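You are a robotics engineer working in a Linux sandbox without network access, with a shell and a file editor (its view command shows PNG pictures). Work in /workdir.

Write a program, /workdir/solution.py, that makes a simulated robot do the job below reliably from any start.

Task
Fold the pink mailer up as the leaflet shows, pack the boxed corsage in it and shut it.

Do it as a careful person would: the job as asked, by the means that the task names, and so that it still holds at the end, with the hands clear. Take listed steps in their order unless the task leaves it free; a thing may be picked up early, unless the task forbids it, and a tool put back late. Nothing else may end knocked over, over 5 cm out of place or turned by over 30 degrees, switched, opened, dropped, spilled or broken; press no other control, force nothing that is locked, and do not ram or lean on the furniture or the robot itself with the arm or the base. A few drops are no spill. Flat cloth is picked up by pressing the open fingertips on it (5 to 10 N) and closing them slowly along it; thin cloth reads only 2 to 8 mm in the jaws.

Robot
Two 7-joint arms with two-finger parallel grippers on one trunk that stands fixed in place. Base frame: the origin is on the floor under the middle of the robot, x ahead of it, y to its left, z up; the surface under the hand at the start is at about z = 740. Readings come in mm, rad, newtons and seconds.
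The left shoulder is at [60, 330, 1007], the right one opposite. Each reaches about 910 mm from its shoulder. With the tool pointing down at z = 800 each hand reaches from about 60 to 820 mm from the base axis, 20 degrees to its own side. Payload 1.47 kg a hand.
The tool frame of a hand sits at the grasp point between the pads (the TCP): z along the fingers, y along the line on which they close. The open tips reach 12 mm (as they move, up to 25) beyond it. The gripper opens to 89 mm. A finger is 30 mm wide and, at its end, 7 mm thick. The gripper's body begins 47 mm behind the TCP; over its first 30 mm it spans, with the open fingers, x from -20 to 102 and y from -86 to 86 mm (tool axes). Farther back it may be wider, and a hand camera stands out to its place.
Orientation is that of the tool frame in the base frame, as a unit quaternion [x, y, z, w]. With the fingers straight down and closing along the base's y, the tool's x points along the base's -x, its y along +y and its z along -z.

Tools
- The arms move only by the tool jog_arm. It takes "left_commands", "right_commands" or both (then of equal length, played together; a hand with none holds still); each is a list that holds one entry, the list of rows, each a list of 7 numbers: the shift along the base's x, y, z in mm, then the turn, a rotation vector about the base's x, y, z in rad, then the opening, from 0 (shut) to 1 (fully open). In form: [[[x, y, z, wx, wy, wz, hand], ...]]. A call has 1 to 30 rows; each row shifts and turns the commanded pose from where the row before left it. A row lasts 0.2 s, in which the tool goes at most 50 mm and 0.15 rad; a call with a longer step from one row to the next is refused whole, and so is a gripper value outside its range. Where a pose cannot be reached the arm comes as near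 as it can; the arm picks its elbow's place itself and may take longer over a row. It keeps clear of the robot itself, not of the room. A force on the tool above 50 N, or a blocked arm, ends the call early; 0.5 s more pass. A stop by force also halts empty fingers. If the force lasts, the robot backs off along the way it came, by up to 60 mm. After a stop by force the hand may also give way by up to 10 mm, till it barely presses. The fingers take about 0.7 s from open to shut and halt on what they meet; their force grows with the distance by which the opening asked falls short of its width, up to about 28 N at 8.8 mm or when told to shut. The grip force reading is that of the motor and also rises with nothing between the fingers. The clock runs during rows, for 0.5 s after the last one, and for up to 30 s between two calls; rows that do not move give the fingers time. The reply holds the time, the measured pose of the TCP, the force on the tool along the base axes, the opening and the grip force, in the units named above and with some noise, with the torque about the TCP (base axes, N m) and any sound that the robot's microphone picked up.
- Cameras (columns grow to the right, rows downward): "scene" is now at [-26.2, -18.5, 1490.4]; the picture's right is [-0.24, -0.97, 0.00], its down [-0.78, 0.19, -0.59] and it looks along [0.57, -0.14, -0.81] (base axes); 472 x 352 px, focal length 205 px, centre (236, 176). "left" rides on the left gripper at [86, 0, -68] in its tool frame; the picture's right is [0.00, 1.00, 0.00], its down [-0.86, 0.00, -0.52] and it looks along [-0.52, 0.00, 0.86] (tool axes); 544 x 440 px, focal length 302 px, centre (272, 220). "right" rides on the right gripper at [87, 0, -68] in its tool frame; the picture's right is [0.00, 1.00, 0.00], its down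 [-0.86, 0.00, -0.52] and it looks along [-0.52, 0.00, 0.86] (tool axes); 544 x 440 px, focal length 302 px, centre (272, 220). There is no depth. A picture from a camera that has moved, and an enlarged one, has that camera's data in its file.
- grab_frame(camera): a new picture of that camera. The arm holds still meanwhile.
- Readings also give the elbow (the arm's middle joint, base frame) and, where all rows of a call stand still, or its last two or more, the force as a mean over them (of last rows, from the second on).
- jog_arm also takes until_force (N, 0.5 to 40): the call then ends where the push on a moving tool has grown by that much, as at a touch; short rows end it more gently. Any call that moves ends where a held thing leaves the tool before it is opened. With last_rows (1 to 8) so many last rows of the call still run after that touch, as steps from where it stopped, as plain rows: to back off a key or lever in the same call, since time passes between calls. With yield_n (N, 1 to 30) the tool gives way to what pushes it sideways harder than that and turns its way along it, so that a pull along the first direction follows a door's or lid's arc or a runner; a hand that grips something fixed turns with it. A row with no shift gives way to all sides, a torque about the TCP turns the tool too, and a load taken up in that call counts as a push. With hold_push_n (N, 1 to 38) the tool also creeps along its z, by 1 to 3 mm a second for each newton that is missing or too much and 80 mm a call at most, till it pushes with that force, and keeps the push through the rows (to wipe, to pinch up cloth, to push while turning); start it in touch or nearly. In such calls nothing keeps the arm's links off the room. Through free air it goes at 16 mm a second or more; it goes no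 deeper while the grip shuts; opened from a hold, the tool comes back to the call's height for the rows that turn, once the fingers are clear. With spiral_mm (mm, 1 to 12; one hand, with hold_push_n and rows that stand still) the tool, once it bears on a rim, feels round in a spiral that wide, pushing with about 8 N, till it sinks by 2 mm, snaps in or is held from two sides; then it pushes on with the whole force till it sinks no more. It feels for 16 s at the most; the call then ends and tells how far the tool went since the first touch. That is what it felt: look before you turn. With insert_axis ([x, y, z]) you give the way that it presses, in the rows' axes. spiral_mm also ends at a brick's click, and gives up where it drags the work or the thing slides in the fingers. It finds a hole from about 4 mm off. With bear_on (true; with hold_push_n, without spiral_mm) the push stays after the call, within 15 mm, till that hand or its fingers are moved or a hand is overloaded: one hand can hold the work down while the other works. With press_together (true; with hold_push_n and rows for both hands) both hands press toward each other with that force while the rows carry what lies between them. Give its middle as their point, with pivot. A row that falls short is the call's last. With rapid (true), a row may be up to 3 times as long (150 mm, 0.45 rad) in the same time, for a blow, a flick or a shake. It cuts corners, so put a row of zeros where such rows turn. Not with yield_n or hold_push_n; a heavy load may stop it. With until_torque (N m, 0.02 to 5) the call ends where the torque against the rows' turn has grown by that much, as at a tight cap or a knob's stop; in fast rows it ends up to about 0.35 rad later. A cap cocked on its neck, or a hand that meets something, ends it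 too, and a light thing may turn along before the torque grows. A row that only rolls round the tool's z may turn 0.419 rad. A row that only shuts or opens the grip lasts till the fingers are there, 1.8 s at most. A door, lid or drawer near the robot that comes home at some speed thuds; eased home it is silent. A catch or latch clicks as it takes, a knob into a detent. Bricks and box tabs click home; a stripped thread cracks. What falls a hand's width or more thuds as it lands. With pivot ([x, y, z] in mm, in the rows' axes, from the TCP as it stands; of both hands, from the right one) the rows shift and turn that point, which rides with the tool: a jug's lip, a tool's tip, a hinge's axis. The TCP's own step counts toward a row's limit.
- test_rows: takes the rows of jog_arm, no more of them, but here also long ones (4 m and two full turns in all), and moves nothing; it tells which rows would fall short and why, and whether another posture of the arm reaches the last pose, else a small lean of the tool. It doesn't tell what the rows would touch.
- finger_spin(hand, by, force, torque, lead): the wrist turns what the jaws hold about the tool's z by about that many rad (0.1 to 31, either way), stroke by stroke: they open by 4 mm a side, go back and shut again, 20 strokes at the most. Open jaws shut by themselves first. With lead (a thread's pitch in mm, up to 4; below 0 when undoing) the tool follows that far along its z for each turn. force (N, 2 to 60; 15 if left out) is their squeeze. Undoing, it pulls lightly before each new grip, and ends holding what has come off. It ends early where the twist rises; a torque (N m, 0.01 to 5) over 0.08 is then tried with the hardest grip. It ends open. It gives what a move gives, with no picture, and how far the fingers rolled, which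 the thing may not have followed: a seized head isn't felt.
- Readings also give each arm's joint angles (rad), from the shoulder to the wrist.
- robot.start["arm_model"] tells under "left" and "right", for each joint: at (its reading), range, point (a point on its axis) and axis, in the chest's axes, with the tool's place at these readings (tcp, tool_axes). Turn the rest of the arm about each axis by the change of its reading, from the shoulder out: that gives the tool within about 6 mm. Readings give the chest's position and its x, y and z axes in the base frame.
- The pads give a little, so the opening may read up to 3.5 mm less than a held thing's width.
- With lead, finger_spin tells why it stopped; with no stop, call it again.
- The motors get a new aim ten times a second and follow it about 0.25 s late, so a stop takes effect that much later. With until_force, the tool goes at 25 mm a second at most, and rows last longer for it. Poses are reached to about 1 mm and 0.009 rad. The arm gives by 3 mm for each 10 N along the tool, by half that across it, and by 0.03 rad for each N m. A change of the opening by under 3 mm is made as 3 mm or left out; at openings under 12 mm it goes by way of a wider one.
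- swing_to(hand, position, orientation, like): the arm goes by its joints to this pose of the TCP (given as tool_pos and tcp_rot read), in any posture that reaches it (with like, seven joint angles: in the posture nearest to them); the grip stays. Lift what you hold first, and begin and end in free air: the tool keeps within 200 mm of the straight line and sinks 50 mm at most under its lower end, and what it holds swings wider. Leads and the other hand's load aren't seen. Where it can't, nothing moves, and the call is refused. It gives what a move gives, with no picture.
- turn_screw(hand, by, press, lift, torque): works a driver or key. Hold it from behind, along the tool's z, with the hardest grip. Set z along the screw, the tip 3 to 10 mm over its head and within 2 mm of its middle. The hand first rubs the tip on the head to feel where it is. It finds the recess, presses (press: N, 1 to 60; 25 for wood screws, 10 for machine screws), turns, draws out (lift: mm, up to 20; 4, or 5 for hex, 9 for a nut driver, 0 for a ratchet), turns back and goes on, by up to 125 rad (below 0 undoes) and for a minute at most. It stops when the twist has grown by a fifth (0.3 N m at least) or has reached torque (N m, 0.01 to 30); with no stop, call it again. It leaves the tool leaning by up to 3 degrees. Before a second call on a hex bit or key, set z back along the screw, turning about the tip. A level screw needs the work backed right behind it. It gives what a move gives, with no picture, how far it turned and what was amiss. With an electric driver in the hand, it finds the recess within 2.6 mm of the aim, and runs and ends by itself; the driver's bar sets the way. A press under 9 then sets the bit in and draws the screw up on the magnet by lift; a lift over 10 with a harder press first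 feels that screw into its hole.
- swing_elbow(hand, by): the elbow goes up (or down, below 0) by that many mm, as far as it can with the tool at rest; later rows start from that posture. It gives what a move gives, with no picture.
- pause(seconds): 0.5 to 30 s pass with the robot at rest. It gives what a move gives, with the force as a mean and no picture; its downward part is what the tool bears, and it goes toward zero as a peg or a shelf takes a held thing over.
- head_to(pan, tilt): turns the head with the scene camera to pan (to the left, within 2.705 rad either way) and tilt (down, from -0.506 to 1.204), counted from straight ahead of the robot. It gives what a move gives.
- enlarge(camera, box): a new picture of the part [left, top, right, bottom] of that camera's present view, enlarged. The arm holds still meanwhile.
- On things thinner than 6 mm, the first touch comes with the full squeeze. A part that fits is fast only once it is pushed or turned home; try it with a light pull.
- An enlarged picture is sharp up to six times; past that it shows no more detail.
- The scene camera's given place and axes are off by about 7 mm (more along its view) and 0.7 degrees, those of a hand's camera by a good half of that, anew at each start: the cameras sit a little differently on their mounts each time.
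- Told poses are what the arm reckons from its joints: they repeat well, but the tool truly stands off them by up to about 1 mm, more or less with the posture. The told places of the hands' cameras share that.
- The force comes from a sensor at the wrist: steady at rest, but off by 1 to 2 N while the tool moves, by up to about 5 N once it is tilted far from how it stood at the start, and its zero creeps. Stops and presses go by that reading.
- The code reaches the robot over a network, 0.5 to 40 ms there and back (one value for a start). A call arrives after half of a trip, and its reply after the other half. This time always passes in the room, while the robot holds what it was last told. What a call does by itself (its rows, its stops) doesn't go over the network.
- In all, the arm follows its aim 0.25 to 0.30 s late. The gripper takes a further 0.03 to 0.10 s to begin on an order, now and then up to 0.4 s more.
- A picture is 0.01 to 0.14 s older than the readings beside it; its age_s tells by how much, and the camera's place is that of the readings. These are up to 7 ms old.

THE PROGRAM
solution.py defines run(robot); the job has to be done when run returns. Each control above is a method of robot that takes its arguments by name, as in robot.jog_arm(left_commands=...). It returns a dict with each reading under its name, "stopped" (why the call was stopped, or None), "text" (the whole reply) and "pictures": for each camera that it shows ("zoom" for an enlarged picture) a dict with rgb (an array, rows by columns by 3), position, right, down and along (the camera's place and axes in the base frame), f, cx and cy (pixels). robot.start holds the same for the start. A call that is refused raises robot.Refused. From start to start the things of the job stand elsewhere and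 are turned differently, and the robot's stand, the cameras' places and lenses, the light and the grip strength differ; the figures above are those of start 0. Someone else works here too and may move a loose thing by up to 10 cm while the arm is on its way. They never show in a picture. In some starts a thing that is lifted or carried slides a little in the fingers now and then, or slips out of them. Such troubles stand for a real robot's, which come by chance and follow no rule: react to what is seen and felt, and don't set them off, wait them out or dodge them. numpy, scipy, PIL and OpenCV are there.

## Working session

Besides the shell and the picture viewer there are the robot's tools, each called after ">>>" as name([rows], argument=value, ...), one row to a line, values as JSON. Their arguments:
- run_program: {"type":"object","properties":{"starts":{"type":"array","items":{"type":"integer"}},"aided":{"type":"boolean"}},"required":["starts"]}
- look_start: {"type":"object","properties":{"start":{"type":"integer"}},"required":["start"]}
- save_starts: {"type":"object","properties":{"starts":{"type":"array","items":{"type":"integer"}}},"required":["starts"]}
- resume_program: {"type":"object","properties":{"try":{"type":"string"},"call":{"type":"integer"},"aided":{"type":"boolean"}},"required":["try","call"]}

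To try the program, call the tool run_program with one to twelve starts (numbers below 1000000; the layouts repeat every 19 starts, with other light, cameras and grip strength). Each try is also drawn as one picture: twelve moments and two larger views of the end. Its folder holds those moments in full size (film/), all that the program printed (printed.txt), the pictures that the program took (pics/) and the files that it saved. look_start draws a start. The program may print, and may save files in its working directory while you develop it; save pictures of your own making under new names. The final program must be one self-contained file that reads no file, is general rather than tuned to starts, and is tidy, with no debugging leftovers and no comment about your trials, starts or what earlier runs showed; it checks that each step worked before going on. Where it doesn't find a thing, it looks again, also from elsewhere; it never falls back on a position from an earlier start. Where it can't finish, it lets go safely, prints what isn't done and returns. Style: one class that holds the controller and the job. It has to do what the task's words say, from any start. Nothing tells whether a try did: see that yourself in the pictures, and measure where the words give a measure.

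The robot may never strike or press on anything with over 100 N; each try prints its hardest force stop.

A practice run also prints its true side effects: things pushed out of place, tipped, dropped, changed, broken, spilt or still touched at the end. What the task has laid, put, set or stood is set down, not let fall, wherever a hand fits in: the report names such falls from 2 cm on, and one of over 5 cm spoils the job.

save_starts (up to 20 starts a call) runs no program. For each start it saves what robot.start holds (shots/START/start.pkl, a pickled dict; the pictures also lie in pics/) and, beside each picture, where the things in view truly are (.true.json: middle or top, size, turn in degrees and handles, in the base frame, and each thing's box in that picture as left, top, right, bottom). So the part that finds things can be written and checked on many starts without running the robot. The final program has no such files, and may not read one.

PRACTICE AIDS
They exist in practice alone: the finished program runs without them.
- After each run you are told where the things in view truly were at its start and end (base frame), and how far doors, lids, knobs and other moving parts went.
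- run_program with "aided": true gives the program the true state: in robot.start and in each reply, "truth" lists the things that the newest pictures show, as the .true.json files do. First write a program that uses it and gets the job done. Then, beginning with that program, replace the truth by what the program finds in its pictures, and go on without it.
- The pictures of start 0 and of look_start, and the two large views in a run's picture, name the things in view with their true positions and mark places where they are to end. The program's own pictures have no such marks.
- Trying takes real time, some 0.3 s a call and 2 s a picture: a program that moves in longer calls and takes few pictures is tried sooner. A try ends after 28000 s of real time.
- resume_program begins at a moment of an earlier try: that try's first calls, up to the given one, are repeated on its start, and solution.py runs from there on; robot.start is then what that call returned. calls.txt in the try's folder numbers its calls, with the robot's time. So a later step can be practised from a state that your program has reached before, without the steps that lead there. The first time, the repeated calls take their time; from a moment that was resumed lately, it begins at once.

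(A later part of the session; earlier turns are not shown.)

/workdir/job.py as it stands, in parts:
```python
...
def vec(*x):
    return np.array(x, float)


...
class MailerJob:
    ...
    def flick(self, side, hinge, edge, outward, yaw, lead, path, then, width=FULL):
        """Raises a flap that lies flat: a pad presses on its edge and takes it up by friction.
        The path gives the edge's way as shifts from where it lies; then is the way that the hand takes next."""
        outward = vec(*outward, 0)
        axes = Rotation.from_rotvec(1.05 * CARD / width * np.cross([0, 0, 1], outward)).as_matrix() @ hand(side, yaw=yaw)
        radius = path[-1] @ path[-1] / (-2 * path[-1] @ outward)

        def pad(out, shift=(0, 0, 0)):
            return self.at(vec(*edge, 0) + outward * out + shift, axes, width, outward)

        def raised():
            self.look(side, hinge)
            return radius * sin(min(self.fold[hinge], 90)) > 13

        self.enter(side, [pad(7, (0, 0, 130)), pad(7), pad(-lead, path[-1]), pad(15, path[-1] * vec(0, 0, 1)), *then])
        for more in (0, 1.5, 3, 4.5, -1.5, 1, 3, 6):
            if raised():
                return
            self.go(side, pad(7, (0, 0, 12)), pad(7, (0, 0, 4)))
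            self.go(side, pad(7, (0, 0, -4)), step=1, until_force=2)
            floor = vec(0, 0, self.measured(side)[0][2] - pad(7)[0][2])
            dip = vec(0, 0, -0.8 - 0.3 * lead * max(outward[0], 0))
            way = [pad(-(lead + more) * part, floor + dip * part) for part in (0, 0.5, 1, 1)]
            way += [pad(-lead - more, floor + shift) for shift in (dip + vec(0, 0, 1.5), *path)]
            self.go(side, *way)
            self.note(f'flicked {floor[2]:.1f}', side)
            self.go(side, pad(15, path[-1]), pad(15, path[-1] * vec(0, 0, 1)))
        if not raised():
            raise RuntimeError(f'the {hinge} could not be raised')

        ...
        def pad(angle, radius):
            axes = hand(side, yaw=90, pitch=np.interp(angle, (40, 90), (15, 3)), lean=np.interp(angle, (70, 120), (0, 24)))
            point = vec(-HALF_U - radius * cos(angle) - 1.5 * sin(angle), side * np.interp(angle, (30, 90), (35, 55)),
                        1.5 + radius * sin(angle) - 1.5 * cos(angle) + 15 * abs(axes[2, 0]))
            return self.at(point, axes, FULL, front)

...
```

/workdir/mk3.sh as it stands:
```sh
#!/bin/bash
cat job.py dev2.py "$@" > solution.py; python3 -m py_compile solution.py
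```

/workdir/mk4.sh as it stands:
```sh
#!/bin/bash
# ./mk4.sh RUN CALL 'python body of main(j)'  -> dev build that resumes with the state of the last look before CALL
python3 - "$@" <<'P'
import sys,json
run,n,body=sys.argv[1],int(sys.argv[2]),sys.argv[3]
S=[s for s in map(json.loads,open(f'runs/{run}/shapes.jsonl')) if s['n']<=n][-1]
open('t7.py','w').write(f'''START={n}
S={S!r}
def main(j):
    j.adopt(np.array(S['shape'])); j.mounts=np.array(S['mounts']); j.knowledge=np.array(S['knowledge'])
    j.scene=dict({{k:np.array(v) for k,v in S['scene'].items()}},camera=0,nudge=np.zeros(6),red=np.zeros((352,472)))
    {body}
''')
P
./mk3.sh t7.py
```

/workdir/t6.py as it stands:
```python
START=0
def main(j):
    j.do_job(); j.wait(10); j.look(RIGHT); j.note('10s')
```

```bash
cd /workdir && cut -c1-400 runs/091_start101/log.txt
```

```text
[55 68s] u0 z0 l[19.4 31.3  3.6] F[ 2.  -1.9 31.2] w0 r[-70.8 -34.8   1.3] F[0.  0.  0.1] w89  | d[0.6 0.2] -0.3 
[57 69s] u4 z-0.3 l[19.3 31.3  3.6] F[ 2.1 -1.3 31. ] w0 r[-69.5 -34.    1.2] F[-3.4 -0.9  2.3] w89  | d[0.6 0.2] -0.3 
OFF 58 right [-6.3  1.3  0.5] 0.008 [-7.9 -1.   3.7] 
[59 70s] u8 z-0.6 l[19.3 31.3  3.6] F[ 2.2 -1.4 30.8] w0 r[-69.4 -33.8   1.1] F[-7.9 -1.   3.7] w89  | d[0.8 0.2] -0.0 
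OFF 60 right [-10.1   1.4   0.6] 0.012 [-13.1  -2.8   5.5] 
[61 70s] u12 z-0.8 l[19.4 31.3  3.6] F[ 2.4 -1.3 30.6] w0 r[-69.3 -33.7   1. ] F[-13.1  -2.8   5.5] w89  | d[0.8 0.2] -0.0 
OFF 62 right [-9.5  1.  -1.2] 0.014 [-12.2  -1.1   1.9] 
[63 71s] u12 z0.7 l[19.7 31.4  3.6] F[ 2.5 -1.4 30.4] w0 r[-68.7 -34.1   0.7] F[-12.2  -1.1   1.9] w89  | d[0.8 0.2] -0.0 
OFF 64 right [-9.4  0.7 -2.6] 0.013 [-10.7  -1.2  -0.4] 
[65 72s] u12.1 z3 l[19.9 31.5  3.6] F[ 2.8 -1.4 30.3] w0 r[-68.5 -34.4   1.6] F[-10.7  -1.2  -0.4] w89  | d[1.4 0.2] 0.2 
OFF 66 right [-9.3  0.8 -2.5] 0.013 [-10.2  -1.   -0.9] 
[67 73s] u12.3 z6 l[19.9 31.5  3.6] F[ 2.9 -1.5 30.2] w0 r[-68.2 -34.3   4.7] F[-10.2  -1.   -0.9] w89 fw=4 | d[1.4 0.2] 0.2 
OFF 68 right [-9.5  0.6 -3.1] 0.015 [-11.1  -1.8  -0.9] 
[69 74s] u13 z10 l[20.  31.5  3.6] F[ 3.  -1.3 30.2] w0 r[-67.7 -34.5   8.1] F[-11.1  -1.8  -0.9] w89 fw=7 | d[1.4 0.2] 0.2 
OFF 70 right [-9.3  0.6 -3.1] 0.015 [-10.5  -1.3  -1.5] 
[71 74s] u14.8 z18 l[20.1 31.5  3.6] F[ 3.4 -1.4 29.4] w0 r[-65.7 -34.5  16. ] F[-10.5  -1.3  -1.5] w89 fw=15 | d[1.6 0.2] 0.2 
OFF 72 right [-8.2  0.7 -1.8] 0.016 [-9.9 -1.4  0.6] 
[73 75s] u20 z31 l[20.2 31.4  3.9] F[ 3.  -1.2 30.3] w0 r[-59.4 -34.4  30.4] F[-9.9 -1.4  0.6] w89 fw=30 | d[1.6 0. ] 0.3 
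real 29
```

```bash
cd /workdir && python3 - <<'EOF'
s = open('job.py').read()
def rep(a, b):
    global s
    assert s.count(a) == 1, (a, s.count(a))
    s = s.replace(a, b)
rep("""            way = [pad(-(lead + more) * part, floor + dip * part) for part in (0, 0.5, 1, 1)]
            way += [pad(-lead - more, floor + shift) for shift in (dip + vec(0, 0, 1.5), *path)]
""", """            way = [pad(-(lead + more) * part, floor + dip * part) for part in (-0.2, 0, 0.2, 0.4, 0.6, 0.75, 0.9, 1, 1)]
            lift = [dip + vec(0, 0, 1.5), 0.5 * path[0], path[0], 0.7 * path[0] + 0.3 * path[1], 0.35 * path[0] + 0.65 * path[1]]
            way += [pad(-lead - more, floor + shift) for shift in (*lift, *path[1:])]
""")
open('job.py', 'w').write(s)
EOF
./mk4.sh 089_start101 48 'j.holds[LEFT] = (j.here(LEFT, (2, 0, 4)), 30, vec(-7.6, 1.2, 0), 0, 4); j.strain[LEFT] = vec(-10, 1, -11); j.front_wall(RIGHT); j.back_wall(RIGHT)'
```

```text
(no output)
```

>>> resume_program(try="089_start101", call=48, aided=true)

```text
start 101: the program ran to its end; ended at 112 s after 29 calls; force stops 0; side effects: mailer is still touched; picture: runs/092_start101/film.png
truly, at the start (base frame, mm): pink mailer middle [358.0, -1.0, 741.0], turned -65.0 degrees; boxed corsage middle [480.0, -274.0, 757.0], turned 47.0 degrees; pink mailer inside top [362.0, 1.0, 743.0], turned -65.0 degrees; pink mailer left lid wing middle [470.0, 165.0, 741.0], turned to 0.0 degrees (shut 90.0, open 0.0); pink mailer lid middle [513.0, 71.0, 741.0], turned to -0.0 degrees (shut 90.0, open 0.0); pink mailer back wall middle [436.0, 35.0, 741.0], turned to -0.0 degrees (shut 90.0, open 0.0); pink mailer left back ear middle [387.0, 139.0, 741.0], turned to 0.0 degrees (shut 90.0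, open 0.0); pink mailer tuck flap middle [586.0, 104.0, 741.0], turned to -0.0 degrees (shut 90.0, open 0.0); pink mailer left outer wall middle [306.0, 111.0, 741.0], turned to -0.0 degrees (shut 90.0, open 0.0); pink mailer left wall top middle [293.0, 141.0, 741.0], turned to 0.0 degrees (shut 90.0, open 0.0); pink mailer right lid wing middle [557.0, -23.0, 741.0], turned to 0.0 degrees (shut 90.0, open 0.0); pink mailer right back ear middle [483.0, -70.0, 741.0], turned to 0.0 degrees (shut 90.0, open 0.0); pink mailer left inner wall middle [279.0, 170.0, 741.0], turned to 0.0 degrees (shut 90.0, open 0.0); pink mailer right inner wall middle [437.0, -171.0, 741.0], turned to 0.0 degrees (shut 90.0, open 0.0); pink mailer left front ear middle [233.0, 68.0, 741.0], turned to -0.0 degrees (shut 90.0, open 0.0); pink mailer right outer wall middle [409.0, -112.0, 741.0], turned to -0.0 degrees (shut 90.0, open 0.0)
truly, at the end (base frame, mm): pink mailer middle [359.0, 187.0, 741.0], turned -90.0 degrees; boxed corsage middle [480.0, -274.0, 757.0], turned 47.0 degrees; pink mailer inside top [363.0, 187.0, 743.0], turned -90.0 degrees; pink mailer back wall middle [442.0, 187.0, 756.0], turned to 30.0 degrees (shut 90.0, open 0.0); pink mailer left outer wall middle [359.0, 310.0, 741.0], turned to 0.0 degrees (shut 90.0, open 0.0); pink mailer front wall middle [298.0, 187.0, 770.0], turned to 81.3 degrees (shut 90.0, open 0.0); pink mailer left back ear middle [440.0, 302.0, 756.0], turned to 0.7 degrees (shut 90.0, open 0.0); pink mailer left front ear middle [298.0, 302.0, 769.0], turned to -0.8 degrees (shut 90.0, open 0.0); pink mailer left wall top middle [359.0, 343.0, 742.0], turned to 0.0 degrees (shut 90.0, open 0.0); pink mailer right lid wing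 middle [515.0, 84.0, 800.0], turned to 1.4 degrees (shut 90.0, open 0.0); pink mailer left inner wall middle [359.0, 376.0, 742.0], turned to -0.0 degrees (shut 90.0, open 0.0); pink mailer lid middle [514.0, 188.0, 799.0], turned to 0.5 degrees (shut 90.0, open 0.0); pink mailer left lid wing middle [515.0, 291.0, 799.0], turned to 0.0 degrees (shut 90.0, open 0.0); pink mailer tuck flap middle [584.0, 188.0, 840.0], turned to 0.1 degrees (shut 90.0, open 0.0); pink mailer right outer wall middle [359.0, 64.0, 742.0], turned to 0.1 degrees (shut 90.0, open 0.0); pink mailer right back ear middle [440.0, 73.0, 756.0], turned to 1.2 degrees (shut 90.0, open 0.0)
truly, parts that move: pink mailer left lid wing turns from 90 (shut) to 0 (open) degrees: 0 at the start, 0 to 0 on the way, 0 at the end; pink mailer lid turns from 90 (shut) to 0 (open) degrees: -0 at the start, -1.9 to 10.5 on the way, 0.5 at the end; pink mailer back wall turns from 90 (shut) to 0 (open) degrees: -0 at the start, -0 to 68.2 on the way, 30 at the end; pink mailer left back ear turns from 90 (shut) to 0 (open) degrees: 0 at the start, 0 to 0.7 on the way, 0.7 at the end; pink mailer tuck flap turns from 90 (shut) to 0 (open) degrees: -0 at the start, -0 to 0.1 on the way, 0.1 at the end; pink mailer left outer wall turns from 90 (shut) to 0 (open) degrees: -0 at the start, -0 to -0 on the way, 0 at the end; pink mailer left wall top turns from 90 (shut) to 0 (open) degrees: 0 at the start, 0 to 0 on the way, 0 at the end; pink mailer right lid wing turns from 90 (shut) to 0 (open) degrees: 0 at the start, 0 to 3.1 on the way, 1.4 at the end
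```

```bash
cd /workdir && cut -c1-200 runs/092_start101/log.txt
```

```text
[54 73s] flicked -0.2 r[-35.2 -34.4  50.8] F[-0.1 -0.1  0. ] w89 fw=19 | d[1.7 0.2] 0.7 
[58 79s] front wall over r[ 23.1 -53.4  41.1] F[-3.8 -1.7  7.3] w89 l[18.8 31.4  3.9] F[ 2.9 -0.4 30.3] w0 fw=138 lfe=-5 rfe=-5 | d[0.4 0.3] 0.0 
[62 89s] searched [0. 0. 0.] fw=81 | d[0.4 0.3] 0.0 
  SEE 62 ('front wall',) [-0.3 -0.1  0.1] ag 0.48 
[62 89s] front wall done fw=81 | d[0.3 0.1] -0.1 
[69 103s] flicked -0.9 r[120.9 -95.8 104.8] F[-0.1 -0.3  0.1] w89 bw=6 fw=81 lid=-2 | d[-1.2  0.6] -0.4 
[73 108s] back wall over r[  54.4 -104.5  129.3] F[1.6 0.5 0. ] w89 l[18.5 31.4  3.8] F[ 0.8  0.7 29.3] w0 bw=68 fw=81 lid=10 rlw=3 | d[-0.1 -0.2] -0.1 
[77 112s] back wall done bw=30 fw=81 | d[-0.2 -0.2] -0.0 
errs [-0.2 -0.1 -0. ] [0.2 0.2 0.1]
real 107
```

```bash
cd /workdir && cp job.py job_v7.py && ./mk3.sh t6.py && cat an.sh
```

```text
#!/bin/bash
# anomalies of a run
for d in runs/$1*; do echo "== $d: flicks $(grep -c flicked $d/log.txt) overs $(grep -c ' over ' $d/log.txt) latched $(grep -c 'latched' $d/log.txt) drags $(grep -c 'dragged' $d/log.txt) tows $(grep -c towed $d/log.txt) lidback $(grep -c 'lid back' $d/log.txt) held $(grep -c 'corsage held' $d/log.txt) cors $(grep -c 'corsage at' $d/log.txt) side $(grep -c 'side look' $d/log.txt) $(grep errs $d/log.txt)"
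grep -E "limit|SEE|OFF|ELBOW|TROUBLE|renewed|searched|refused|left off|blocked" $d/log.txt | sed -E 's/ +/ /g; s/stopped in //; s/\(the readings.*//' | cut -c1-120 | head -${2:-12}; done
```

>>> run_program(starts=[101,105,106,109,110,112,113,115], aided=true)

```text
start 101: the program ran to its end; ended at 602 s after 365 calls; force stops 1, the hardest at 50 N; side effects: none; picture: runs/093_start101/film.png
truly, at the start (base frame, mm): pink mailer middle [358.0, -1.0, 741.0], turned -65.0 degrees; boxed corsage middle [480.0, -274.0, 757.0], turned 47.0 degrees; pink mailer inside top [362.0, 1.0, 743.0], turned -65.0 degrees; pink mailer left lid wing middle [470.0, 165.0, 741.0], turned to 0.0 degrees (shut 90.0, open 0.0); pink mailer lid middle [513.0, 71.0, 741.0], turned to -0.0 degrees (shut 90.0, open 0.0); pink mailer back wall middle [436.0, 35.0, 741.0], turned to -0.0 degrees (shut 90.0, open 0.0); pink mailer left back ear middle [387.0, 139.0, 741.0], turned to 0.0 degrees (shut 90.0, open 0.0); pink mailer tuck flap middle [586.0, 104.0, 741.0], turned to -0.0 degrees (shut 90.0, open 0.0); pink mailer left outer wall middle [306.0, 111.0, 741.0], turned to -0.0 degrees (shut 90.0, open 0.0); pink mailer left wall top middle [293.0, 141.0, 741.0], turned to 0.0 degrees (shut 90.0, open 0.0); pink mailer right lid wing middle [557.0, -23.0, 741.0], turned to 0.0 degrees (shut 90.0, open 0.0); pink mailer right back ear middle [483.0, -70.0, 741.0], turned to 0.0 degrees (shut 90.0, open 0.0); pink mailer left inner wall middle [279.0, 170.0, 741.0], turned to 0.0 degrees (shut 90.0, open 0.0); pink mailer right inner wall middle [437.0, -171.0, 741.0], turned to 0.0 degrees (shut 90.0, open 0.0); pink mailer left front ear middle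 [233.0, 68.0, 741.0], turned to -0.0 degrees (shut 90.0, open 0.0); pink mailer right outer wall middle [409.0, -112.0, 741.0], turned to -0.0 degrees (shut 90.0, open 0.0)
truly, at the end (base frame, mm): pink mailer left wall top middle [420.0, 232.0, 800.0], turned to 90.7 degrees (shut 90.0, open 0.0); pink mailer left outer wall middle [419.0, 235.0, 771.0], turned to 89.5 degrees (shut 90.0, open 0.0); pink mailer left inner wall middle [420.0, 228.0, 771.0], turned to 88.6 degrees (shut 90.0, open 0.0); pink mailer left lid wing middle [420.0, 223.0, 777.0], turned to 92.8 degrees (shut 90.0, open 0.0); pink mailer lid middle [421.0, 142.0, 798.0], turned to 91.4 degrees (shut 90.0, open 0.0); pink mailer back wall middle [477.0, 142.0, 771.0], turned to 91.0 degrees (shut 90.0, open 0.0); pink mailer tuck flap middle [367.0, 141.0, 770.0], turned to 88.1 degrees (shut 90.0, open 0.0); pink mailer front wall middle [364.0, 141.0, 771.0], turned to 89.3 degrees (shut 90.0, open 0.0); pink mailer right wall top middle [422.0, 52.0, 801.0], turned to 86.7 degrees (shut 90.0, open 0.0); pink mailer right outer wall middle [422.0, 48.0, 771.0], turned to 89.5 degrees (shut 90.0, open 0.0); pink mailer right lid wing middle [422.0, 60.0, 777.0], turned to 89.7 degrees (shut 90.0, open 0.0); pink mailer right inner wall middle [422.0, 55.0, 772.0], turned to 92.6 degrees (shut 90.0, open 0.0); mailer leaflet middle [828.0, -67.0, 873.0], turned -109.0 degrees
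truly, parts that move: pink mailer left lid wing turns from 90 (shut) to 0 (open) degrees: 0 at the start, -0.4 to 157.7 on the way, 92.8 at the end; pink mailer lid turns from 90 (shut) to 0 (open) degrees: -0 at the start, -52.9 to 91.4 on the way, 91.4 at the end; pink mailer back wall turns from 90 (shut) to 0 (open) degrees: -0 at the start, -0 to 136 on the way, 91 at the end; pink mailer left back ear turns from 90 (shut) to 0 (open) degrees: 0 at the start, -2 to 156.8 on the way, 89.5 at the end; pink mailer tuck flap turns from 90 (shut) to 0 (open) degrees: -0 at the start, -0 to 108.9 on the way, 88.1 at the end; pink mailer left outer wall turns from 90 (shut) to 0 (open) degrees: -0 at the start, -0.2 to 90.5 on the way, 89.5 at the end; pink mailer left wall top turns from 90 (shut) to 0 (open) degrees: 0 at the start, -0.1 to 95 on the way, 90.7 at the end; pink mailer right lid wing turns from 90 (shut) to 0 (open) degrees: 0 at the start, -4 to 155.7 on the way, 89.7 at the end

start 105: the program ran to its end; ended at 561 s after 332 calls; force stops 0; side effects: none; picture: runs/093_start105/film.png
truly, at the start (base frame, mm): pink mailer middle [292.0, 52.0, 741.0], turned -98.0 degrees; boxed corsage middle [477.0, -224.0, 757.0], turned 97.0 degrees; pink mailer inside top [296.0, 51.0, 743.0], turned -98.0 degrees; pink mailer left lid wing middle [476.0, 130.0, 741.0], turned to 0.0 degrees (shut 90.0, open 0.0); pink mailer left back ear middle [392.0, 154.0, 741.0], turned to 0.0 degrees (shut 90.0, open 0.0); pink mailer lid middle [461.0, 28.0, 741.0], turned to -0.0 degrees (shut 90.0, open 0.0); pink mailer back wall middle [378.0, 40.0, 741.0], turned to -0.0 degrees (shut 90.0, open 0.0); pink mailer left outer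 wall middle [310.0, 174.0, 741.0], turned to -0.0 degrees (shut 90.0, open 0.0); pink mailer tuck flap middle [541.0, 17.0, 741.0], turned to -0.0 degrees (shut 90.0, open 0.0); pink mailer left wall top middle [314.0, 206.0, 741.0], turned to 0.0 degrees (shut 90.0, open 0.0); pink mailer left inner wall middle [319.0, 238.0, 741.0], turned to 0.0 degrees (shut 90.0, open 0.0); pink mailer right lid wing middle [447.0, -75.0, 741.0], turned to 0.0 degrees (shut 90.0, open 0.0); pink mailer right back ear middle [360.0, -74.0, 741.0], turned to 0.0 degrees (shut 90.0, open 0.0); pink mailer left front ear middle [225.0, 177.0, 741.0], turned to -0.0 degrees (shut 90.0, open 0.0); mailer leaflet middle [759.0, 112.0, 873.0], turned -74.0 degrees; pink mailer front wall middle [207.0, 64.0, 741.0], turned to 0.0 degrees (shut 90.0, open 0.0)
truly, at the end (base frame, mm): pink mailer left wall top middle [421.0, 227.0, 801.0], turned to 90.2 degrees (shut 90.0, open 0.0); pink mailer left outer wall middle [421.0, 230.0, 771.0], turned to 89.5 degrees (shut 90.0, open 0.0); pink mailer left inner wall middle [421.0, 223.0, 771.0], turned to 89.1 degrees (shut 90.0, open 0.0); pink mailer left lid wing middle [421.0, 218.0, 777.0], turned to 91.7 degrees (shut 90.0, open 0.0); pink mailer lid middle [421.0, 137.0, 798.0], turned to 91.2 degrees (shut 90.0, open 0.0); pink mailer back wall middle [476.0, 136.0, 771.0], turned to 91.1 degrees (shut 90.0, open 0.0); pink mailer tuck flap middle [366.0, 137.0, 770.0], turned to 88.3 degrees (shut 90.0, open 0.0); pink mailer front wall middle [363.0, 137.0, 771.0], turned to 89.2 degrees (shut 90.0, open 0.0); pink mailer right wall top middle [419.0, 46.0, 801.0], turned to 87.3 degrees (shut 90.0, open 0.0); pink mailer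 right outer wall middle [419.0, 43.0, 771.0], turned to 89.5 degrees (shut 90.0, open 0.0); pink mailer right lid wing middle [420.0, 55.0, 777.0], turned to 90.1 degrees (shut 90.0, open 0.0); pink mailer right inner wall middle [419.0, 50.0, 772.0], turned to 92.0 degrees (shut 90.0, open 0.0); mailer leaflet middle [759.0, 112.0, 873.0], turned -74.0 degrees
truly, parts that move: pink mailer left lid wing turns from 90 (shut) to 0 (open) degrees: 0 at the start, -0.4 to 157.6 on the way, 91.7 at the end; pink mailer left back ear turns from 90 (shut) to 0 (open) degrees: 0 at the start, -3.6 to 160.2 on the way, 89.5 at the end; pink mailer lid turns from 90 (shut) to 0 (open) degrees: -0 at the start, -52 to 91.2 on the way, 91.2 at the end; pink mailer back wall turns from 90 (shut) to 0 (open) degrees: -0 at the start, -0 to 137 on the way, 91.1 at the end; pink mailer left outer wall turns from 90 (shut) to 0 (open) degrees: -0 at the start, -0.6 to 90.5 on the way, 89.5 at the end; pink mailer tuck flap turns from 90 (shut) to 0 (open) degrees: -0 at the start, -0.3 to 109.3 on the way, 88.3 at the end; pink mailer left wall top turns from 90 (shut) to 0 (open) degrees: 0 at the start, 0 to 95 on the way, 90.2 at the end; pink mailer left inner wall turns from 90 (shut) to 0 (open) degrees: 0 at the start, 0 to 134 on the way, 89.1 at the end

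start 106: the program ran to its end; ended at 562 s after 345 calls; force stops 2, the hardest at 50 N; side effects: none; picture: runs/093_start106/film.png
truly, at the start (base frame, mm): pink mailer middle [393.0, 168.0, 741.0], turned -52.0 degrees; boxed corsage middle [565.0, -144.0, 757.0], turned 178.0 degrees; pink mailer inside top [396.0, 170.0, 743.0], turned -52.0 degrees; pink mailer left back ear middle [388.0, 311.0, 741.0], turned to 0.0 degrees (shut 90.0, open 0.0); pink mailer left lid wing middle [463.0, 355.0, 741.0], turned to 0.0 degrees (shut 90.0, open 0.0); pink mailer back wall middle [460.0, 221.0, 741.0], turned to -0.0 degrees (shut 90.0, open 0.0); pink mailer lid middle [527.0, 273.0, 741.0], turned to -0.0 degrees (shut 90.0, open 0.0); pink mailer left outer wall middle [317.0, 265.0, 741.0], turned to -0.0 degrees (shut 90.0, open 0.0); pink mailer left wall top middle [296.0, 290.0, 741.0], turned to 0.0 degrees (shut 90.0, open 0.0); pink mailer left inner wall middle [276.0, 316.0, 741.0], turned to 0.0 degrees (shut 90.0, open 0.0); pink mailer right inner wall middle [509.0, 20.0, 741.0], turned to 0.0 degrees (shut 90.0, open 0.0); pink mailer right front ear middle [397.0, 25.0, 741.0], turned to -0.0 degrees (shut 90.0, open 0.0); pink mailer tuck flap middle [590.0, 323.0, 741.0], turned to -0.0 degrees (shut 90.0, open 0.0); pink mailer right wall top middle [489.0, 45.0, 741.0], turned to 0.0 degrees (shut 90.0, open 0.0); pink mailer right outer wall middle [469.0, 71.0, 741.0], turned to -0.0 degrees (shut 90.0, open 0.0); pink mailer left front ear middle [255.0, 206.0, 741.0], turned to -0.0 degrees (shut 90.0, open 0.0)
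truly, at the end (base frame, mm): pink mailer left wall top middle [421.0, 228.0, 801.0], turned to 88.2 degrees (shut 90.0, open 0.0); pink mailer left outer wall middle [421.0, 232.0, 771.0], turned to 89.5 degrees (shut 90.0, open 0.0); pink mailer left inner wall middle [421.0, 225.0, 772.0], turned to 91.1 degrees (shut 90.0, open 0.0); pink mailer left lid wing middle [422.0, 220.0, 777.0], turned to 91.7 degrees (shut 90.0, open 0.0); pink mailer lid middle [421.0, 138.0, 798.0], turned to 91.2 degrees (shut 90.0, open 0.0); pink mailer back wall middle [477.0, 138.0, 771.0], turned to 91.2 degrees (shut 90.0, open 0.0); pink mailer tuck flap middle [367.0, 139.0, 770.0], turned to 88.4 degrees (shut 90.0, open 0.0); pink mailer front wall middle [364.0, 139.0, 771.0], turned to 89.2 degrees (shut 90.0, open 0.0); pink mailer right wall top middle [420.0, 48.0, 801.0], turned to 86.5 degrees (shut 90.0, open 0.0); pink mailer right outer wall middle [420.0, 45.0, 771.0], turned to 89.5 degrees (shut 90.0, open 0.0); pink mailer right lid wing middle [421.0, 56.0, 777.0], turned to 90.2 degrees (shut 90.0, open 0.0); pink mailer right inner wall middle [420.0, 52.0, 772.0], turned to 92.8 degrees (shut 90.0, open 0.0); pink mailer right front ear middle [388.0, 48.0, 770.0], turned to 89.5 degrees (shut 90.0, open 0.0); mailer leaflet middle [809.0, 23.0, 873.0], turned -109.0 degrees
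truly, parts that move: pink mailer left back ear turns from 90 (shut) to 0 (open) degrees: 0 at the start, -3.5 to 157.8 on the way, 89.5 at the end; pink mailer left lid wing turns from 90 (shut) to 0 (open) degrees: 0 at the start, -0.8 to 158 on the way, 91.7 at the end; pink mailer back wall turns from 90 (shut) to 0 (open) degrees: -0 at the start, -0 to 137 on the way, 91.2 at the end; pink mailer lid turns from 90 (shut) to 0 (open) degrees: -0 at the start, -53.4 to 91.2 on the way, 91.2 at the end; pink mailer left outer wall turns from 90 (shut) to 0 (open) degrees: -0 at the start, -0.6 to 90.5 on the way, 89.5 at the end; pink mailer left wall top turns from 90 (shut) to 0 (open) degrees: 0 at the start, -0.3 to 94.9 on the way, 88.2 at the end; pink mailer left inner wall turns from 90 (shut) to 0 (open) degrees: 0 at the start, -0.1 to 133.8 on the way, 91.1 at the end; pink mailer right inner wall turns from 90 (shut) to 0 (open) degrees: 0 at the start, 0 to 131.6 on the way, 92.8 at the end

start 109: the program ran to its end; ended at 549 s after 335 calls; force stops 0; side effects: none; picture: runs/093_start109/film.png
truly, at the start (base frame, mm): pink mailer middle [440.0, -24.0, 741.0], turned -69.0 degrees; boxed corsage middle [650.0, -208.0, 757.0], turned -139.0 degrees; pink mailer inside top [443.0, -22.0, 743.0], turned -69.0 degrees; pink mailer right inner wall middle [506.0, -200.0, 741.0], turned to 0.0 degrees (shut 90.0, open 0.0); pink mailer right wall top middle [495.0, -169.0, 741.0], turned to 0.0 degrees (shut 90.0, open 0.0); pink mailer right front ear middle [401.0, -161.0, 741.0], turned to -0.0 degrees (shut 90.0, open 0.0); pink mailer left back ear middle [478.0, 114.0, 741.0], turned to 0.0 degrees (shut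 90.0, open 0.0); pink mailer left outer wall middle [396.0, 91.0, 741.0], turned to -0.0 degrees (shut 90.0, open 0.0); pink mailer left wall top middle [384.0, 122.0, 741.0], turned to 0.0 degrees (shut 90.0, open 0.0); pink mailer right outer wall middle [483.0, -139.0, 741.0], turned to -0.0 degrees (shut 90.0, open 0.0); pink mailer left inner wall middle [373.0, 152.0, 741.0], turned to 0.0 degrees (shut 90.0, open 0.0); pink mailer left lid wing middle [563.0, 134.0, 741.0], turned to 0.0 degrees (shut 90.0, open 0.0); pink mailer back wall middle [520.0, 7.0, 741.0], turned to -0.0 degrees (shut 90.0, open 0.0); pink mailer left front ear middle [320.0, 54.0, 741.0], turned to -0.0 degrees (shut 90.0, open 0.0); pink mailer lid middle [599.0, 37.0, 741.0], turned to -0.0 degrees (shut 90.0, open 0.0); pink mailer right back ear middle [560.0, -101.0, 741.0], turned to 0.0 degrees (shut 90.0, open 0.0)
truly, at the end (base frame, mm): pink mailer middle [422.0, 140.0, 741.0], turned -90.0 degrees; pink mailer left wall top middle [422.0, 230.0, 801.0], turned to 87.6 degrees (shut 90.0, open 0.0); pink mailer left outer wall middle [422.0, 233.0, 771.0], turned to 89.5 degrees (shut 90.0, open 0.0); pink mailer left inner wall middle [422.0, 226.0, 772.0], turned to 91.7 degrees (shut 90.0, open 0.0); pink mailer left lid wing middle [423.0, 221.0, 777.0], turned to 91.7 degrees (shut 90.0, open 0.0); pink mailer lid middle [422.0, 140.0, 798.0], turned to 91.3 degrees (shut 90.0, open 0.0); pink mailer back wall middle [478.0, 139.0, 771.0], turned to 91.0 degrees (shut 90.0, open 0.0); pink mailer tuck flap middle [368.0, 140.0, 770.0], turned to 88.2 degrees (shut 90.0, open 0.0); pink mailer front wall middle [365.0, 140.0, 771.0], turned to 89.3 degrees (shut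 90.0, open 0.0); pink mailer right wall top middle [421.0, 50.0, 801.0], turned to 87.2 degrees (shut 90.0, open 0.0); pink mailer right outer wall middle [421.0, 46.0, 771.0], turned to 89.5 degrees (shut 90.0, open 0.0); pink mailer right inner wall middle [421.0, 53.0, 772.0], turned to 92.1 degrees (shut 90.0, open 0.0); pink mailer right lid wing middle [422.0, 58.0, 777.0], turned to 91.2 degrees (shut 90.0, open 0.0); pink mailer right front ear middle [389.0, 50.0, 770.0], turned to 89.5 degrees (shut 90.0, open 0.0)
truly, parts that move: pink mailer right inner wall turns from 90 (shut) to 0 (open) degrees: 0 at the start, 0 to 131.8 on the way, 92.1 at the end; pink mailer right wall top turns from 90 (shut) to 0 (open) degrees: 0 at the start, 0 to 94.9 on the way, 87.2 at the end; pink mailer right front ear turns from 90 (shut) to 0 (open) degrees: -0 at the start, -11.6 to 156.1 on the way, 89.5 at the end; pink mailer left back ear turns from 90 (shut) to 0 (open) degrees: 0 at the start, -3.3 to 157.6 on the way, 89.8 at the end; pink mailer left outer wall turns from 90 (shut) to 0 (open) degrees: -0 at the start, -0.3 to 90.5 on the way, 89.5 at the end; pink mailer left wall top turns from 90 (shut) to 0 (open) degrees: 0 at the start, 0 to 94.9 on the way, 87.6 at the end; pink mailer right outer wall turns from 90 (shut) to 0 (open) degrees: -0 at the start, -0.1 to 90.5 on the way, 89.5 at the end; pink mailer left inner wall turns from 90 (shut) to 0 (open) degrees: 0 at the start, 0 to 133.4 on the way, 91.7 at the end

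start 110: the program ran to its end; ended at 537 s after 323 calls; force stops 0; side effects: none; picture: runs/093_start110/film.png
truly, at the start (base frame, mm): pink mailer middle [362.0, 100.0, 741.0], turned -53.0 degrees; boxed corsage middle [578.0, -127.0, 757.0], turned -17.0 degrees; pink mailer inside top [365.0, 102.0, 743.0], turned -53.0 degrees; pink mailer left lid wing middle [435.0, 286.0, 741.0], turned to 0.0 degrees (shut 90.0, open 0.0); pink mailer left back ear middle [360.0, 243.0, 741.0], turned to 0.0 degrees (shut 90.0, open 0.0); pink mailer lid middle [497.0, 203.0, 741.0], turned to -0.0 degrees (shut 90.0, open 0.0); pink mailer tuck flap middle [562.0, 252.0, 741.0], turned to -0.0 degrees (shut 90.0, open 0.0); pink mailer back wall middle [430.0, 152.0, 741.0], turned to -0.0 degrees (shut 90.0, open 0.0); pink mailer right front ear middle [364.0, -43.0, 741.0], turned to -0.0 degrees (shut 90.0, open 0.0); pink mailer left outer wall middle [287.0, 198.0, 741.0], turned to -0.0 degrees (shut 90.0, open 0.0); pink mailer left wall top middle [267.0, 224.0, 741.0], turned to 0.0 degrees (shut 90.0, open 0.0); pink mailer right wall top middle [456.0, -24.0, 741.0], turned to 0.0 degrees (shut 90.0, open 0.0); pink mailer left inner wall middle [248.0, 250.0, 741.0], turned to 0.0 degrees (shut 90.0, open 0.0); pink mailer right inner wall middle [476.0, -50.0, 741.0], turned to 0.0 degrees (shut 90.0, open 0.0); pink mailer right outer wall middle [436.0, 2.0, 741.0], turned to -0.0 degrees (shut 90.0, open 0.0); pink mailer right lid wing middle [561.0, 121.0, 741.0], turned to 0.0 degrees (shut 90.0, open 0.0)
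truly, at the end (base frame, mm): pink mailer middle [419.0, 136.0, 741.0], turned -90.0 degrees; pink mailer left wall top middle [419.0, 227.0, 801.0], turned to 88.8 degrees (shut 90.0, open 0.0); pink mailer left outer wall middle [419.0, 230.0, 771.0], turned to 89.5 degrees (shut 90.0, open 0.0); pink mailer left inner wall middle [419.0, 223.0, 772.0], turned to 90.5 degrees (shut 90.0, open 0.0); pink mailer left lid wing middle [419.0, 218.0, 777.0], turned to 91.7 degrees (shut 90.0, open 0.0); pink mailer lid middle [419.0, 136.0, 798.0], turned to 91.3 degrees (shut 90.0, open 0.0); pink mailer back wall middle [475.0, 137.0, 771.0], turned to 91.1 degrees (shut 90.0, open 0.0); pink mailer tuck flap middle [365.0, 136.0, 770.0], turned to 88.3 degrees (shut 90.0, open 0.0); pink mailer front wall middle [362.0, 136.0, 771.0], turned to 89.3 degrees (shut 90.0, open 0.0); pink mailer right wall top middle [419.0, 46.0, 801.0], turned to 87.3 degrees (shut 90.0, open 0.0); pink mailer right outer wall middle [419.0, 43.0, 771.0], turned to 89.5 degrees (shut 90.0, open 0.0); pink mailer right lid wing middle [420.0, 55.0, 777.0], turned to 90.3 degrees (shut 90.0, open 0.0); pink mailer right inner wall middle [419.0, 50.0, 772.0], turned to 92.0 degrees (shut 90.0, open 0.0); pink mailer right front ear middle [387.0, 46.0, 770.0], turned to 89.5 degrees (shut 90.0, open 0.0)
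truly, parts that move: pink mailer left lid wing turns from 90 (shut) to 0 (open) degrees: 0 at the start, -0.3 to 155.5 on the way, 91.7 at the end; pink mailer left back ear turns from 90 (shut) to 0 (open) degrees: 0 at the start, -3.3 to 157.6 on the way, 89.5 at the end; pink mailer lid turns from 90 (shut) to 0 (open) degrees: -0 at the start, -52 to 91.3 on the way, 91.3 at the end; pink mailer tuck flap turns from 90 (shut) to 0 (open) degrees: -0 at the start, -0.1 to 111 on the way, 88.3 at the end; pink mailer back wall turns from 90 (shut) to 0 (open) degrees: -0 at the start, -0 to 136.9 on the way, 91.1 at the end; pink mailer right front ear turns from 90 (shut) to 0 (open) degrees: -0 at the start, -9.5 to 157.1 on the way, 89.5 at the end; pink mailer left outer wall turns from 90 (shut) to 0 (open) degrees: -0 at the start, -1.1 to 90.5 on the way, 89.5 at the end; pink mailer left wall top turns from 90 (shut) to 0 (open) degrees: 0 at the start, 0 to 94.9 on the way, 88.8 at the end

start 112: the program ran to its end; ended at 541 s after 326 calls; force stops 0; side effects: none; picture: runs/093_start112/film.png
truly, at the start (base frame, mm): pink mailer middle [473.0, 172.0, 741.0], turned -106.0 degrees; boxed corsage middle [587.0, -150.0, 757.0], turned -60.0 degrees; pink mailer inside top [476.0, 171.0, 743.0], turned -106.0 degrees; pink mailer right inner wall middle [421.0, -9.0, 741.0], turned to 0.0 degrees (shut 90.0, open 0.0); pink mailer left front ear middle [422.0, 306.0, 741.0], turned to -0.0 degrees (shut 90.0, open 0.0); pink mailer right wall top middle [430.0, 22.0, 741.0], turned to 0.0 degrees (shut 90.0, open 0.0); pink mailer front wall middle [390.0, 195.0, 741.0], turned to 0.0 degrees (shut 90.0, open 0.0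); pink mailer right outer wall middle [439.0, 54.0, 741.0], turned to -0.0 degrees (shut 90.0, open 0.0); pink mailer left outer wall middle [506.0, 290.0, 741.0], turned to -0.0 degrees (shut 90.0, open 0.0); pink mailer right front ear middle [360.0, 85.0, 741.0], turned to -0.0 degrees (shut 90.0, open 0.0); pink mailer left wall top middle [515.0, 322.0, 741.0], turned to 0.0 degrees (shut 90.0, open 0.0); pink mailer right back ear middle [523.0, 39.0, 741.0], turned to 0.0 degrees (shut 90.0, open 0.0); pink mailer left inner wall middle [524.0, 353.0, 741.0], turned to 0.0 degrees (shut 90.0, open 0.0); pink mailer left back ear middle [585.0, 260.0, 741.0], turned to 0.0 degrees (shut 90.0, open 0.0); pink mailer back wall middle [555.0, 149.0, 741.0], turned to -0.0 degrees (shut 90.0, open 0.0); pink mailer right lid wing middle [609.0, 26.0, 741.0], turned to 0.0 degrees (shut 90.0, open 0.0)
truly, at the end (base frame, mm): pink mailer middle [420.0, 141.0, 741.0], turned -90.0 degrees; pink mailer left wall top middle [419.0, 231.0, 801.0], turned to 88.2 degrees (shut 90.0, open 0.0); pink mailer left outer wall middle [419.0, 234.0, 771.0], turned to 89.5 degrees (shut 90.0, open 0.0); pink mailer left inner wall middle [419.0, 227.0, 772.0], turned to 91.1 degrees (shut 90.0, open 0.0); pink mailer left lid wing middle [420.0, 222.0, 777.0], turned to 91.9 degrees (shut 90.0, open 0.0); pink mailer lid middle [420.0, 141.0, 798.0], turned to 91.3 degrees (shut 90.0, open 0.0); pink mailer back wall middle [476.0, 141.0, 771.0], turned to 91.1 degrees (shut 90.0, open 0.0); pink mailer tuck flap middle [366.0, 140.0, 770.0], turned to 88.2 degrees (shut 90.0, open 0.0); pink mailer front wall middle [363.0, 140.0, 771.0], turned to 89.3 degrees (shut 90.0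, open 0.0); pink mailer right wall top middle [420.0, 50.0, 801.0], turned to 87.6 degrees (shut 90.0, open 0.0); pink mailer right outer wall middle [420.0, 47.0, 771.0], turned to 89.5 degrees (shut 90.0, open 0.0); pink mailer right inner wall middle [420.0, 54.0, 772.0], turned to 91.7 degrees (shut 90.0, open 0.0); pink mailer right lid wing middle [421.0, 59.0, 777.0], turned to 91.1 degrees (shut 90.0, open 0.0); pink mailer right front ear middle [388.0, 50.0, 770.0], turned to 89.5 degrees (shut 90.0, open 0.0)
truly, parts that move: pink mailer right inner wall turns from 90 (shut) to 0 (open) degrees: 0 at the start, 0 to 132.8 on the way, 91.7 at the end; pink mailer left front ear turns from 90 (shut) to 0 (open) degrees: -0 at the start, -9.8 to 156.7 on the way, 89.5 at the end; pink mailer right wall top turns from 90 (shut) to 0 (open) degrees: 0 at the start, -0.1 to 94.9 on the way, 87.6 at the end; pink mailer front wall turns from 90 (shut) to 0 (open) degrees: 0 at the start, 0 to 139.6 on the way, 89.3 at the end; pink mailer right outer wall turns from 90 (shut) to 0 (open) degrees: -0 at the start, -0.1 to 90.5 on the way, 89.5 at the end; pink mailer left outer wall turns from 90 (shut) to 0 (open) degrees: -0 at the start, -1.1 to 90.5 on the way, 89.5 at the end; pink mailer right front ear turns from 90 (shut) to 0 (open) degrees: -0 at the start, -9.8 to 156.4 on the way, 89.5 at the end; pink mailer left wall top turns from 90 (shut) to 0 (open) degrees: 0 at the start, -0.2 to 94.6 on the way, 88.2 at the end

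start 113: the program ran to its end; ended at 548 s after 325 calls; force stops 0; side effects: none; picture: runs/093_start113/film.png
truly, at the start (base frame, mm): pink mailer middle [345.0, 194.0, 741.0], turned -51.0 degrees; boxed corsage middle [436.0, -190.0, 757.0], turned 82.0 degrees; pink mailer inside top [348.0, 196.0, 743.0], turned -51.0 degrees; pink mailer lid middle [478.0, 301.0, 741.0], turned to -0.0 degrees (shut 90.0, open 0.0); pink mailer back wall middle [412.0, 248.0, 741.0], turned to -0.0 degrees (shut 90.0, open 0.0); pink mailer left lid wing middle [413.0, 382.0, 741.0], turned to 0.0 degrees (shut 90.0, open 0.0); pink mailer tuck flap middle [541.0, 351.0, 741.0], turned to -0.0 degrees (shut 90.0, open 0.0); pink mailer left back ear middle [339.0, 336.0, 741.0], turned to 0.0 degrees (shut 90.0, open 0.0); pink mailer right lid wing middle [543.0, 221.0, 741.0], turned to 0.0 degrees (shut 90.0, open 0.0); pink mailer right back ear middle [483.0, 158.0, 741.0], turned to 0.0 degrees (shut 90.0, open 0.0); pink mailer left outer wall middle [268.0, 290.0, 741.0], turned to -0.0 degrees (shut 90.0, open 0.0); pink mailer right outer wall middle [422.0, 98.0, 741.0], turned to -0.0 degrees (shut 90.0, open 0.0); pink mailer left wall top middle [247.0, 315.0, 741.0], turned to 0.0 degrees (shut 90.0, open 0.0); pink mailer right front ear middle [351.0, 51.0, 741.0], turned to -0.0 degrees (shut 90.0, open 0.0); pink mailer right wall top middle [443.0, 72.0, 741.0], turned to 0.0 degrees (shut 90.0, open 0.0); pink mailer right inner wall middle [463.0, 47.0, 741.0], turned to 0.0 degrees (shut 90.0, open 0.0)
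truly, at the end (base frame, mm): pink mailer left wall top middle [420.0, 228.0, 801.0], turned to 89.2 degrees (shut 90.0, open 0.0); pink mailer left outer wall middle [420.0, 231.0, 771.0], turned to 89.5 degrees (shut 90.0, open 0.0); pink mailer left inner wall middle [420.0, 224.0, 772.0], turned to 90.1 degrees (shut 90.0, open 0.0); pink mailer left lid wing middle [421.0, 220.0, 777.0], turned to 89.3 degrees (shut 90.0, open 0.0); pink mailer lid middle [420.0, 138.0, 798.0], turned to 91.3 degrees (shut 90.0, open 0.0); pink mailer back wall middle [476.0, 138.0, 771.0], turned to 91.1 degrees (shut 90.0, open 0.0); pink mailer tuck flap middle [366.0, 138.0, 770.0], turned to 88.3 degrees (shut 90.0, open 0.0); pink mailer front wall middle [363.0, 138.0, 771.0], turned to 89.3 degrees (shut 90.0, open 0.0); pink mailer right wall top middle [420.0, 47.0, 801.0], turned to 86.1 degrees (shut 90.0, open 0.0); pink mailer right outer wall middle [420.0, 44.0, 771.0], turned to 89.5 degrees (shut 90.0, open 0.0); pink mailer right lid wing middle [420.0, 55.0, 777.0], turned to 89.6 degrees (shut 90.0, open 0.0); pink mailer right inner wall middle [420.0, 51.0, 772.0], turned to 93.2 degrees (shut 90.0, open 0.0); pink mailer right front ear middle [388.0, 47.0, 770.0], turned to 89.5 degrees (shut 90.0, open 0.0)
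truly, parts that move: pink mailer lid turns from 90 (shut) to 0 (open) degrees: -0 at the start, -54.3 to 91.3 on the way, 91.3 at the end; pink mailer back wall turns from 90 (shut) to 0 (open) degrees: -0 at the start, -0 to 136.9 on the way, 91.1 at the end; pink mailer left lid wing turns from 90 (shut) to 0 (open) degrees: 0 at the start, -0.9 to 153.2 on the way, 89.3 at the end; pink mailer tuck flap turns from 90 (shut) to 0 (open) degrees: -0 at the start, -0 to 110.7 on the way, 88.3 at the end; pink mailer left back ear turns from 90 (shut) to 0 (open) degrees: 0 at the start, -3.4 to 153.8 on the way, 89.5 at the end; pink mailer right lid wing turns from 90 (shut) to 0 (open) degrees: 0 at the start, -0.1 to 154.6 on the way, 89.6 at the end; pink mailer right back ear turns from 90 (shut) to 0 (open) degrees: 0 at the start, -1.1 to 157.1 on the way, 89.5 at the end; pink mailer left outer wall turns from 90 (shut) to 0 (open) degrees: -0 at the start, -0.8 to 90.5 on the way, 89.5 at the end

start 115: the program ran to its end; ended at 546 s after 325 calls; force stops 0; side effects: none; picture: runs/093_start115/film.png
truly, at the start (base frame, mm): pink mailer middle [421.0, 32.0, 741.0], turned -53.0 degrees; boxed corsage middle [538.0, -266.0, 757.0], turned 90.0 degrees; pink mailer inside top [425.0, 34.0, 743.0], turned -53.0 degrees; pink mailer left back ear middle [421.0, 174.0, 741.0], turned to 0.0 degrees (shut 90.0, open 0.0); pink mailer left lid wing middle [497.0, 217.0, 741.0], turned to 0.0 degrees (shut 90.0, open 0.0); pink mailer left outer wall middle [348.0, 130.0, 741.0], turned to -0.0 degrees (shut 90.0, open 0.0); pink mailer left wall top middle [328.0, 157.0, 741.0], turned to 0.0 degrees (shut 90.0, open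 0.0); pink mailer back wall middle [491.0, 83.0, 741.0], turned to -0.0 degrees (shut 90.0, open 0.0); pink mailer left inner wall middle [309.0, 183.0, 741.0], turned to 0.0 degrees (shut 90.0, open 0.0); pink mailer lid middle [558.0, 133.0, 741.0], turned to -0.0 degrees (shut 90.0, open 0.0); pink mailer right front ear middle [422.0, -111.0, 741.0], turned to -0.0 degrees (shut 90.0, open 0.0); pink mailer right inner wall middle [534.0, -119.0, 741.0], turned to 0.0 degrees (shut 90.0, open 0.0); pink mailer left front ear middle [285.0, 73.0, 741.0], turned to -0.0 degrees (shut 90.0, open 0.0); pink mailer right wall top middle [514.0, -93.0, 741.0], turned to 0.0 degrees (shut 90.0, open 0.0); pink mailer right outer wall middle [495.0, -67.0, 741.0], turned to -0.0 degrees (shut 90.0, open 0.0); pink mailer tuck flap middle [623.0, 181.0, 741.0], turned to -0.0 degrees (shut 90.0, open 0.0)
truly, at the end (base frame, mm): pink mailer middle [420.0, 140.0, 741.0], turned -91.0 degrees; pink mailer left wall top middle [421.0, 230.0, 801.0], turned to 89.0 degrees (shut 90.0, open 0.0); pink mailer left outer wall middle [421.0, 234.0, 771.0], turned to 89.5 degrees (shut 90.0, open 0.0); pink mailer left inner wall middle [421.0, 226.0, 772.0], turned to 90.3 degrees (shut 90.0, open 0.0); pink mailer left lid wing middle [421.0, 222.0, 777.0], turned to 91.2 degrees (shut 90.0, open 0.0); pink mailer lid middle [420.0, 140.0, 798.0], turned to 91.2 degrees (shut 90.0, open 0.0); pink mailer back wall middle [476.0, 139.0, 771.0], turned to 91.2 degrees (shut 90.0, open 0.0); pink mailer tuck flap middle [366.0, 141.0, 770.0], turned to 88.4 degrees (shut 90.0, open 0.0); pink mailer front wall middle [363.0, 141.0, 771.0], turned to 89.2 degrees (shut 90.0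, open 0.0); pink mailer right wall top middle [419.0, 50.0, 801.0], turned to 88.2 degrees (shut 90.0, open 0.0); pink mailer right outer wall middle [419.0, 46.0, 771.0], turned to 89.5 degrees (shut 90.0, open 0.0); pink mailer right inner wall middle [419.0, 54.0, 772.0], turned to 91.1 degrees (shut 90.0, open 0.0); pink mailer right lid wing middle [419.0, 59.0, 777.0], turned to 91.5 degrees (shut 90.0, open 0.0)
truly, parts that move: pink mailer left back ear turns from 90 (shut) to 0 (open) degrees: 0 at the start, -3.5 to 157.2 on the way, 89.7 at the end; pink mailer left lid wing turns from 90 (shut) to 0 (open) degrees: 0 at the start, -0.5 to 157.6 on the way, 91.2 at the end; pink mailer left outer wall turns from 90 (shut) to 0 (open) degrees: -0 at the start, -0.8 to 90.5 on the way, 89.5 at the end; pink mailer left wall top turns from 90 (shut) to 0 (open) degrees: 0 at the start, 0 to 94.8 on the way, 89 at the end; pink mailer back wall turns from 90 (shut) to 0 (open) degrees: -0 at the start, -0 to 137 on the way, 91.2 at the end; pink mailer left inner wall turns from 90 (shut) to 0 (open) degrees: 0 at the start, 0 to 133.9 on the way, 90.3 at the end; pink mailer lid turns from 90 (shut) to 0 (open) degrees: -0 at the start, -51.7 to 91.2 on the way, 91.2 at the end; pink mailer right front ear turns from 90 (shut) to 0 (open) degrees: -0 at the start, -7.3 to 157.6 on the way, 89.5 at the end
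```

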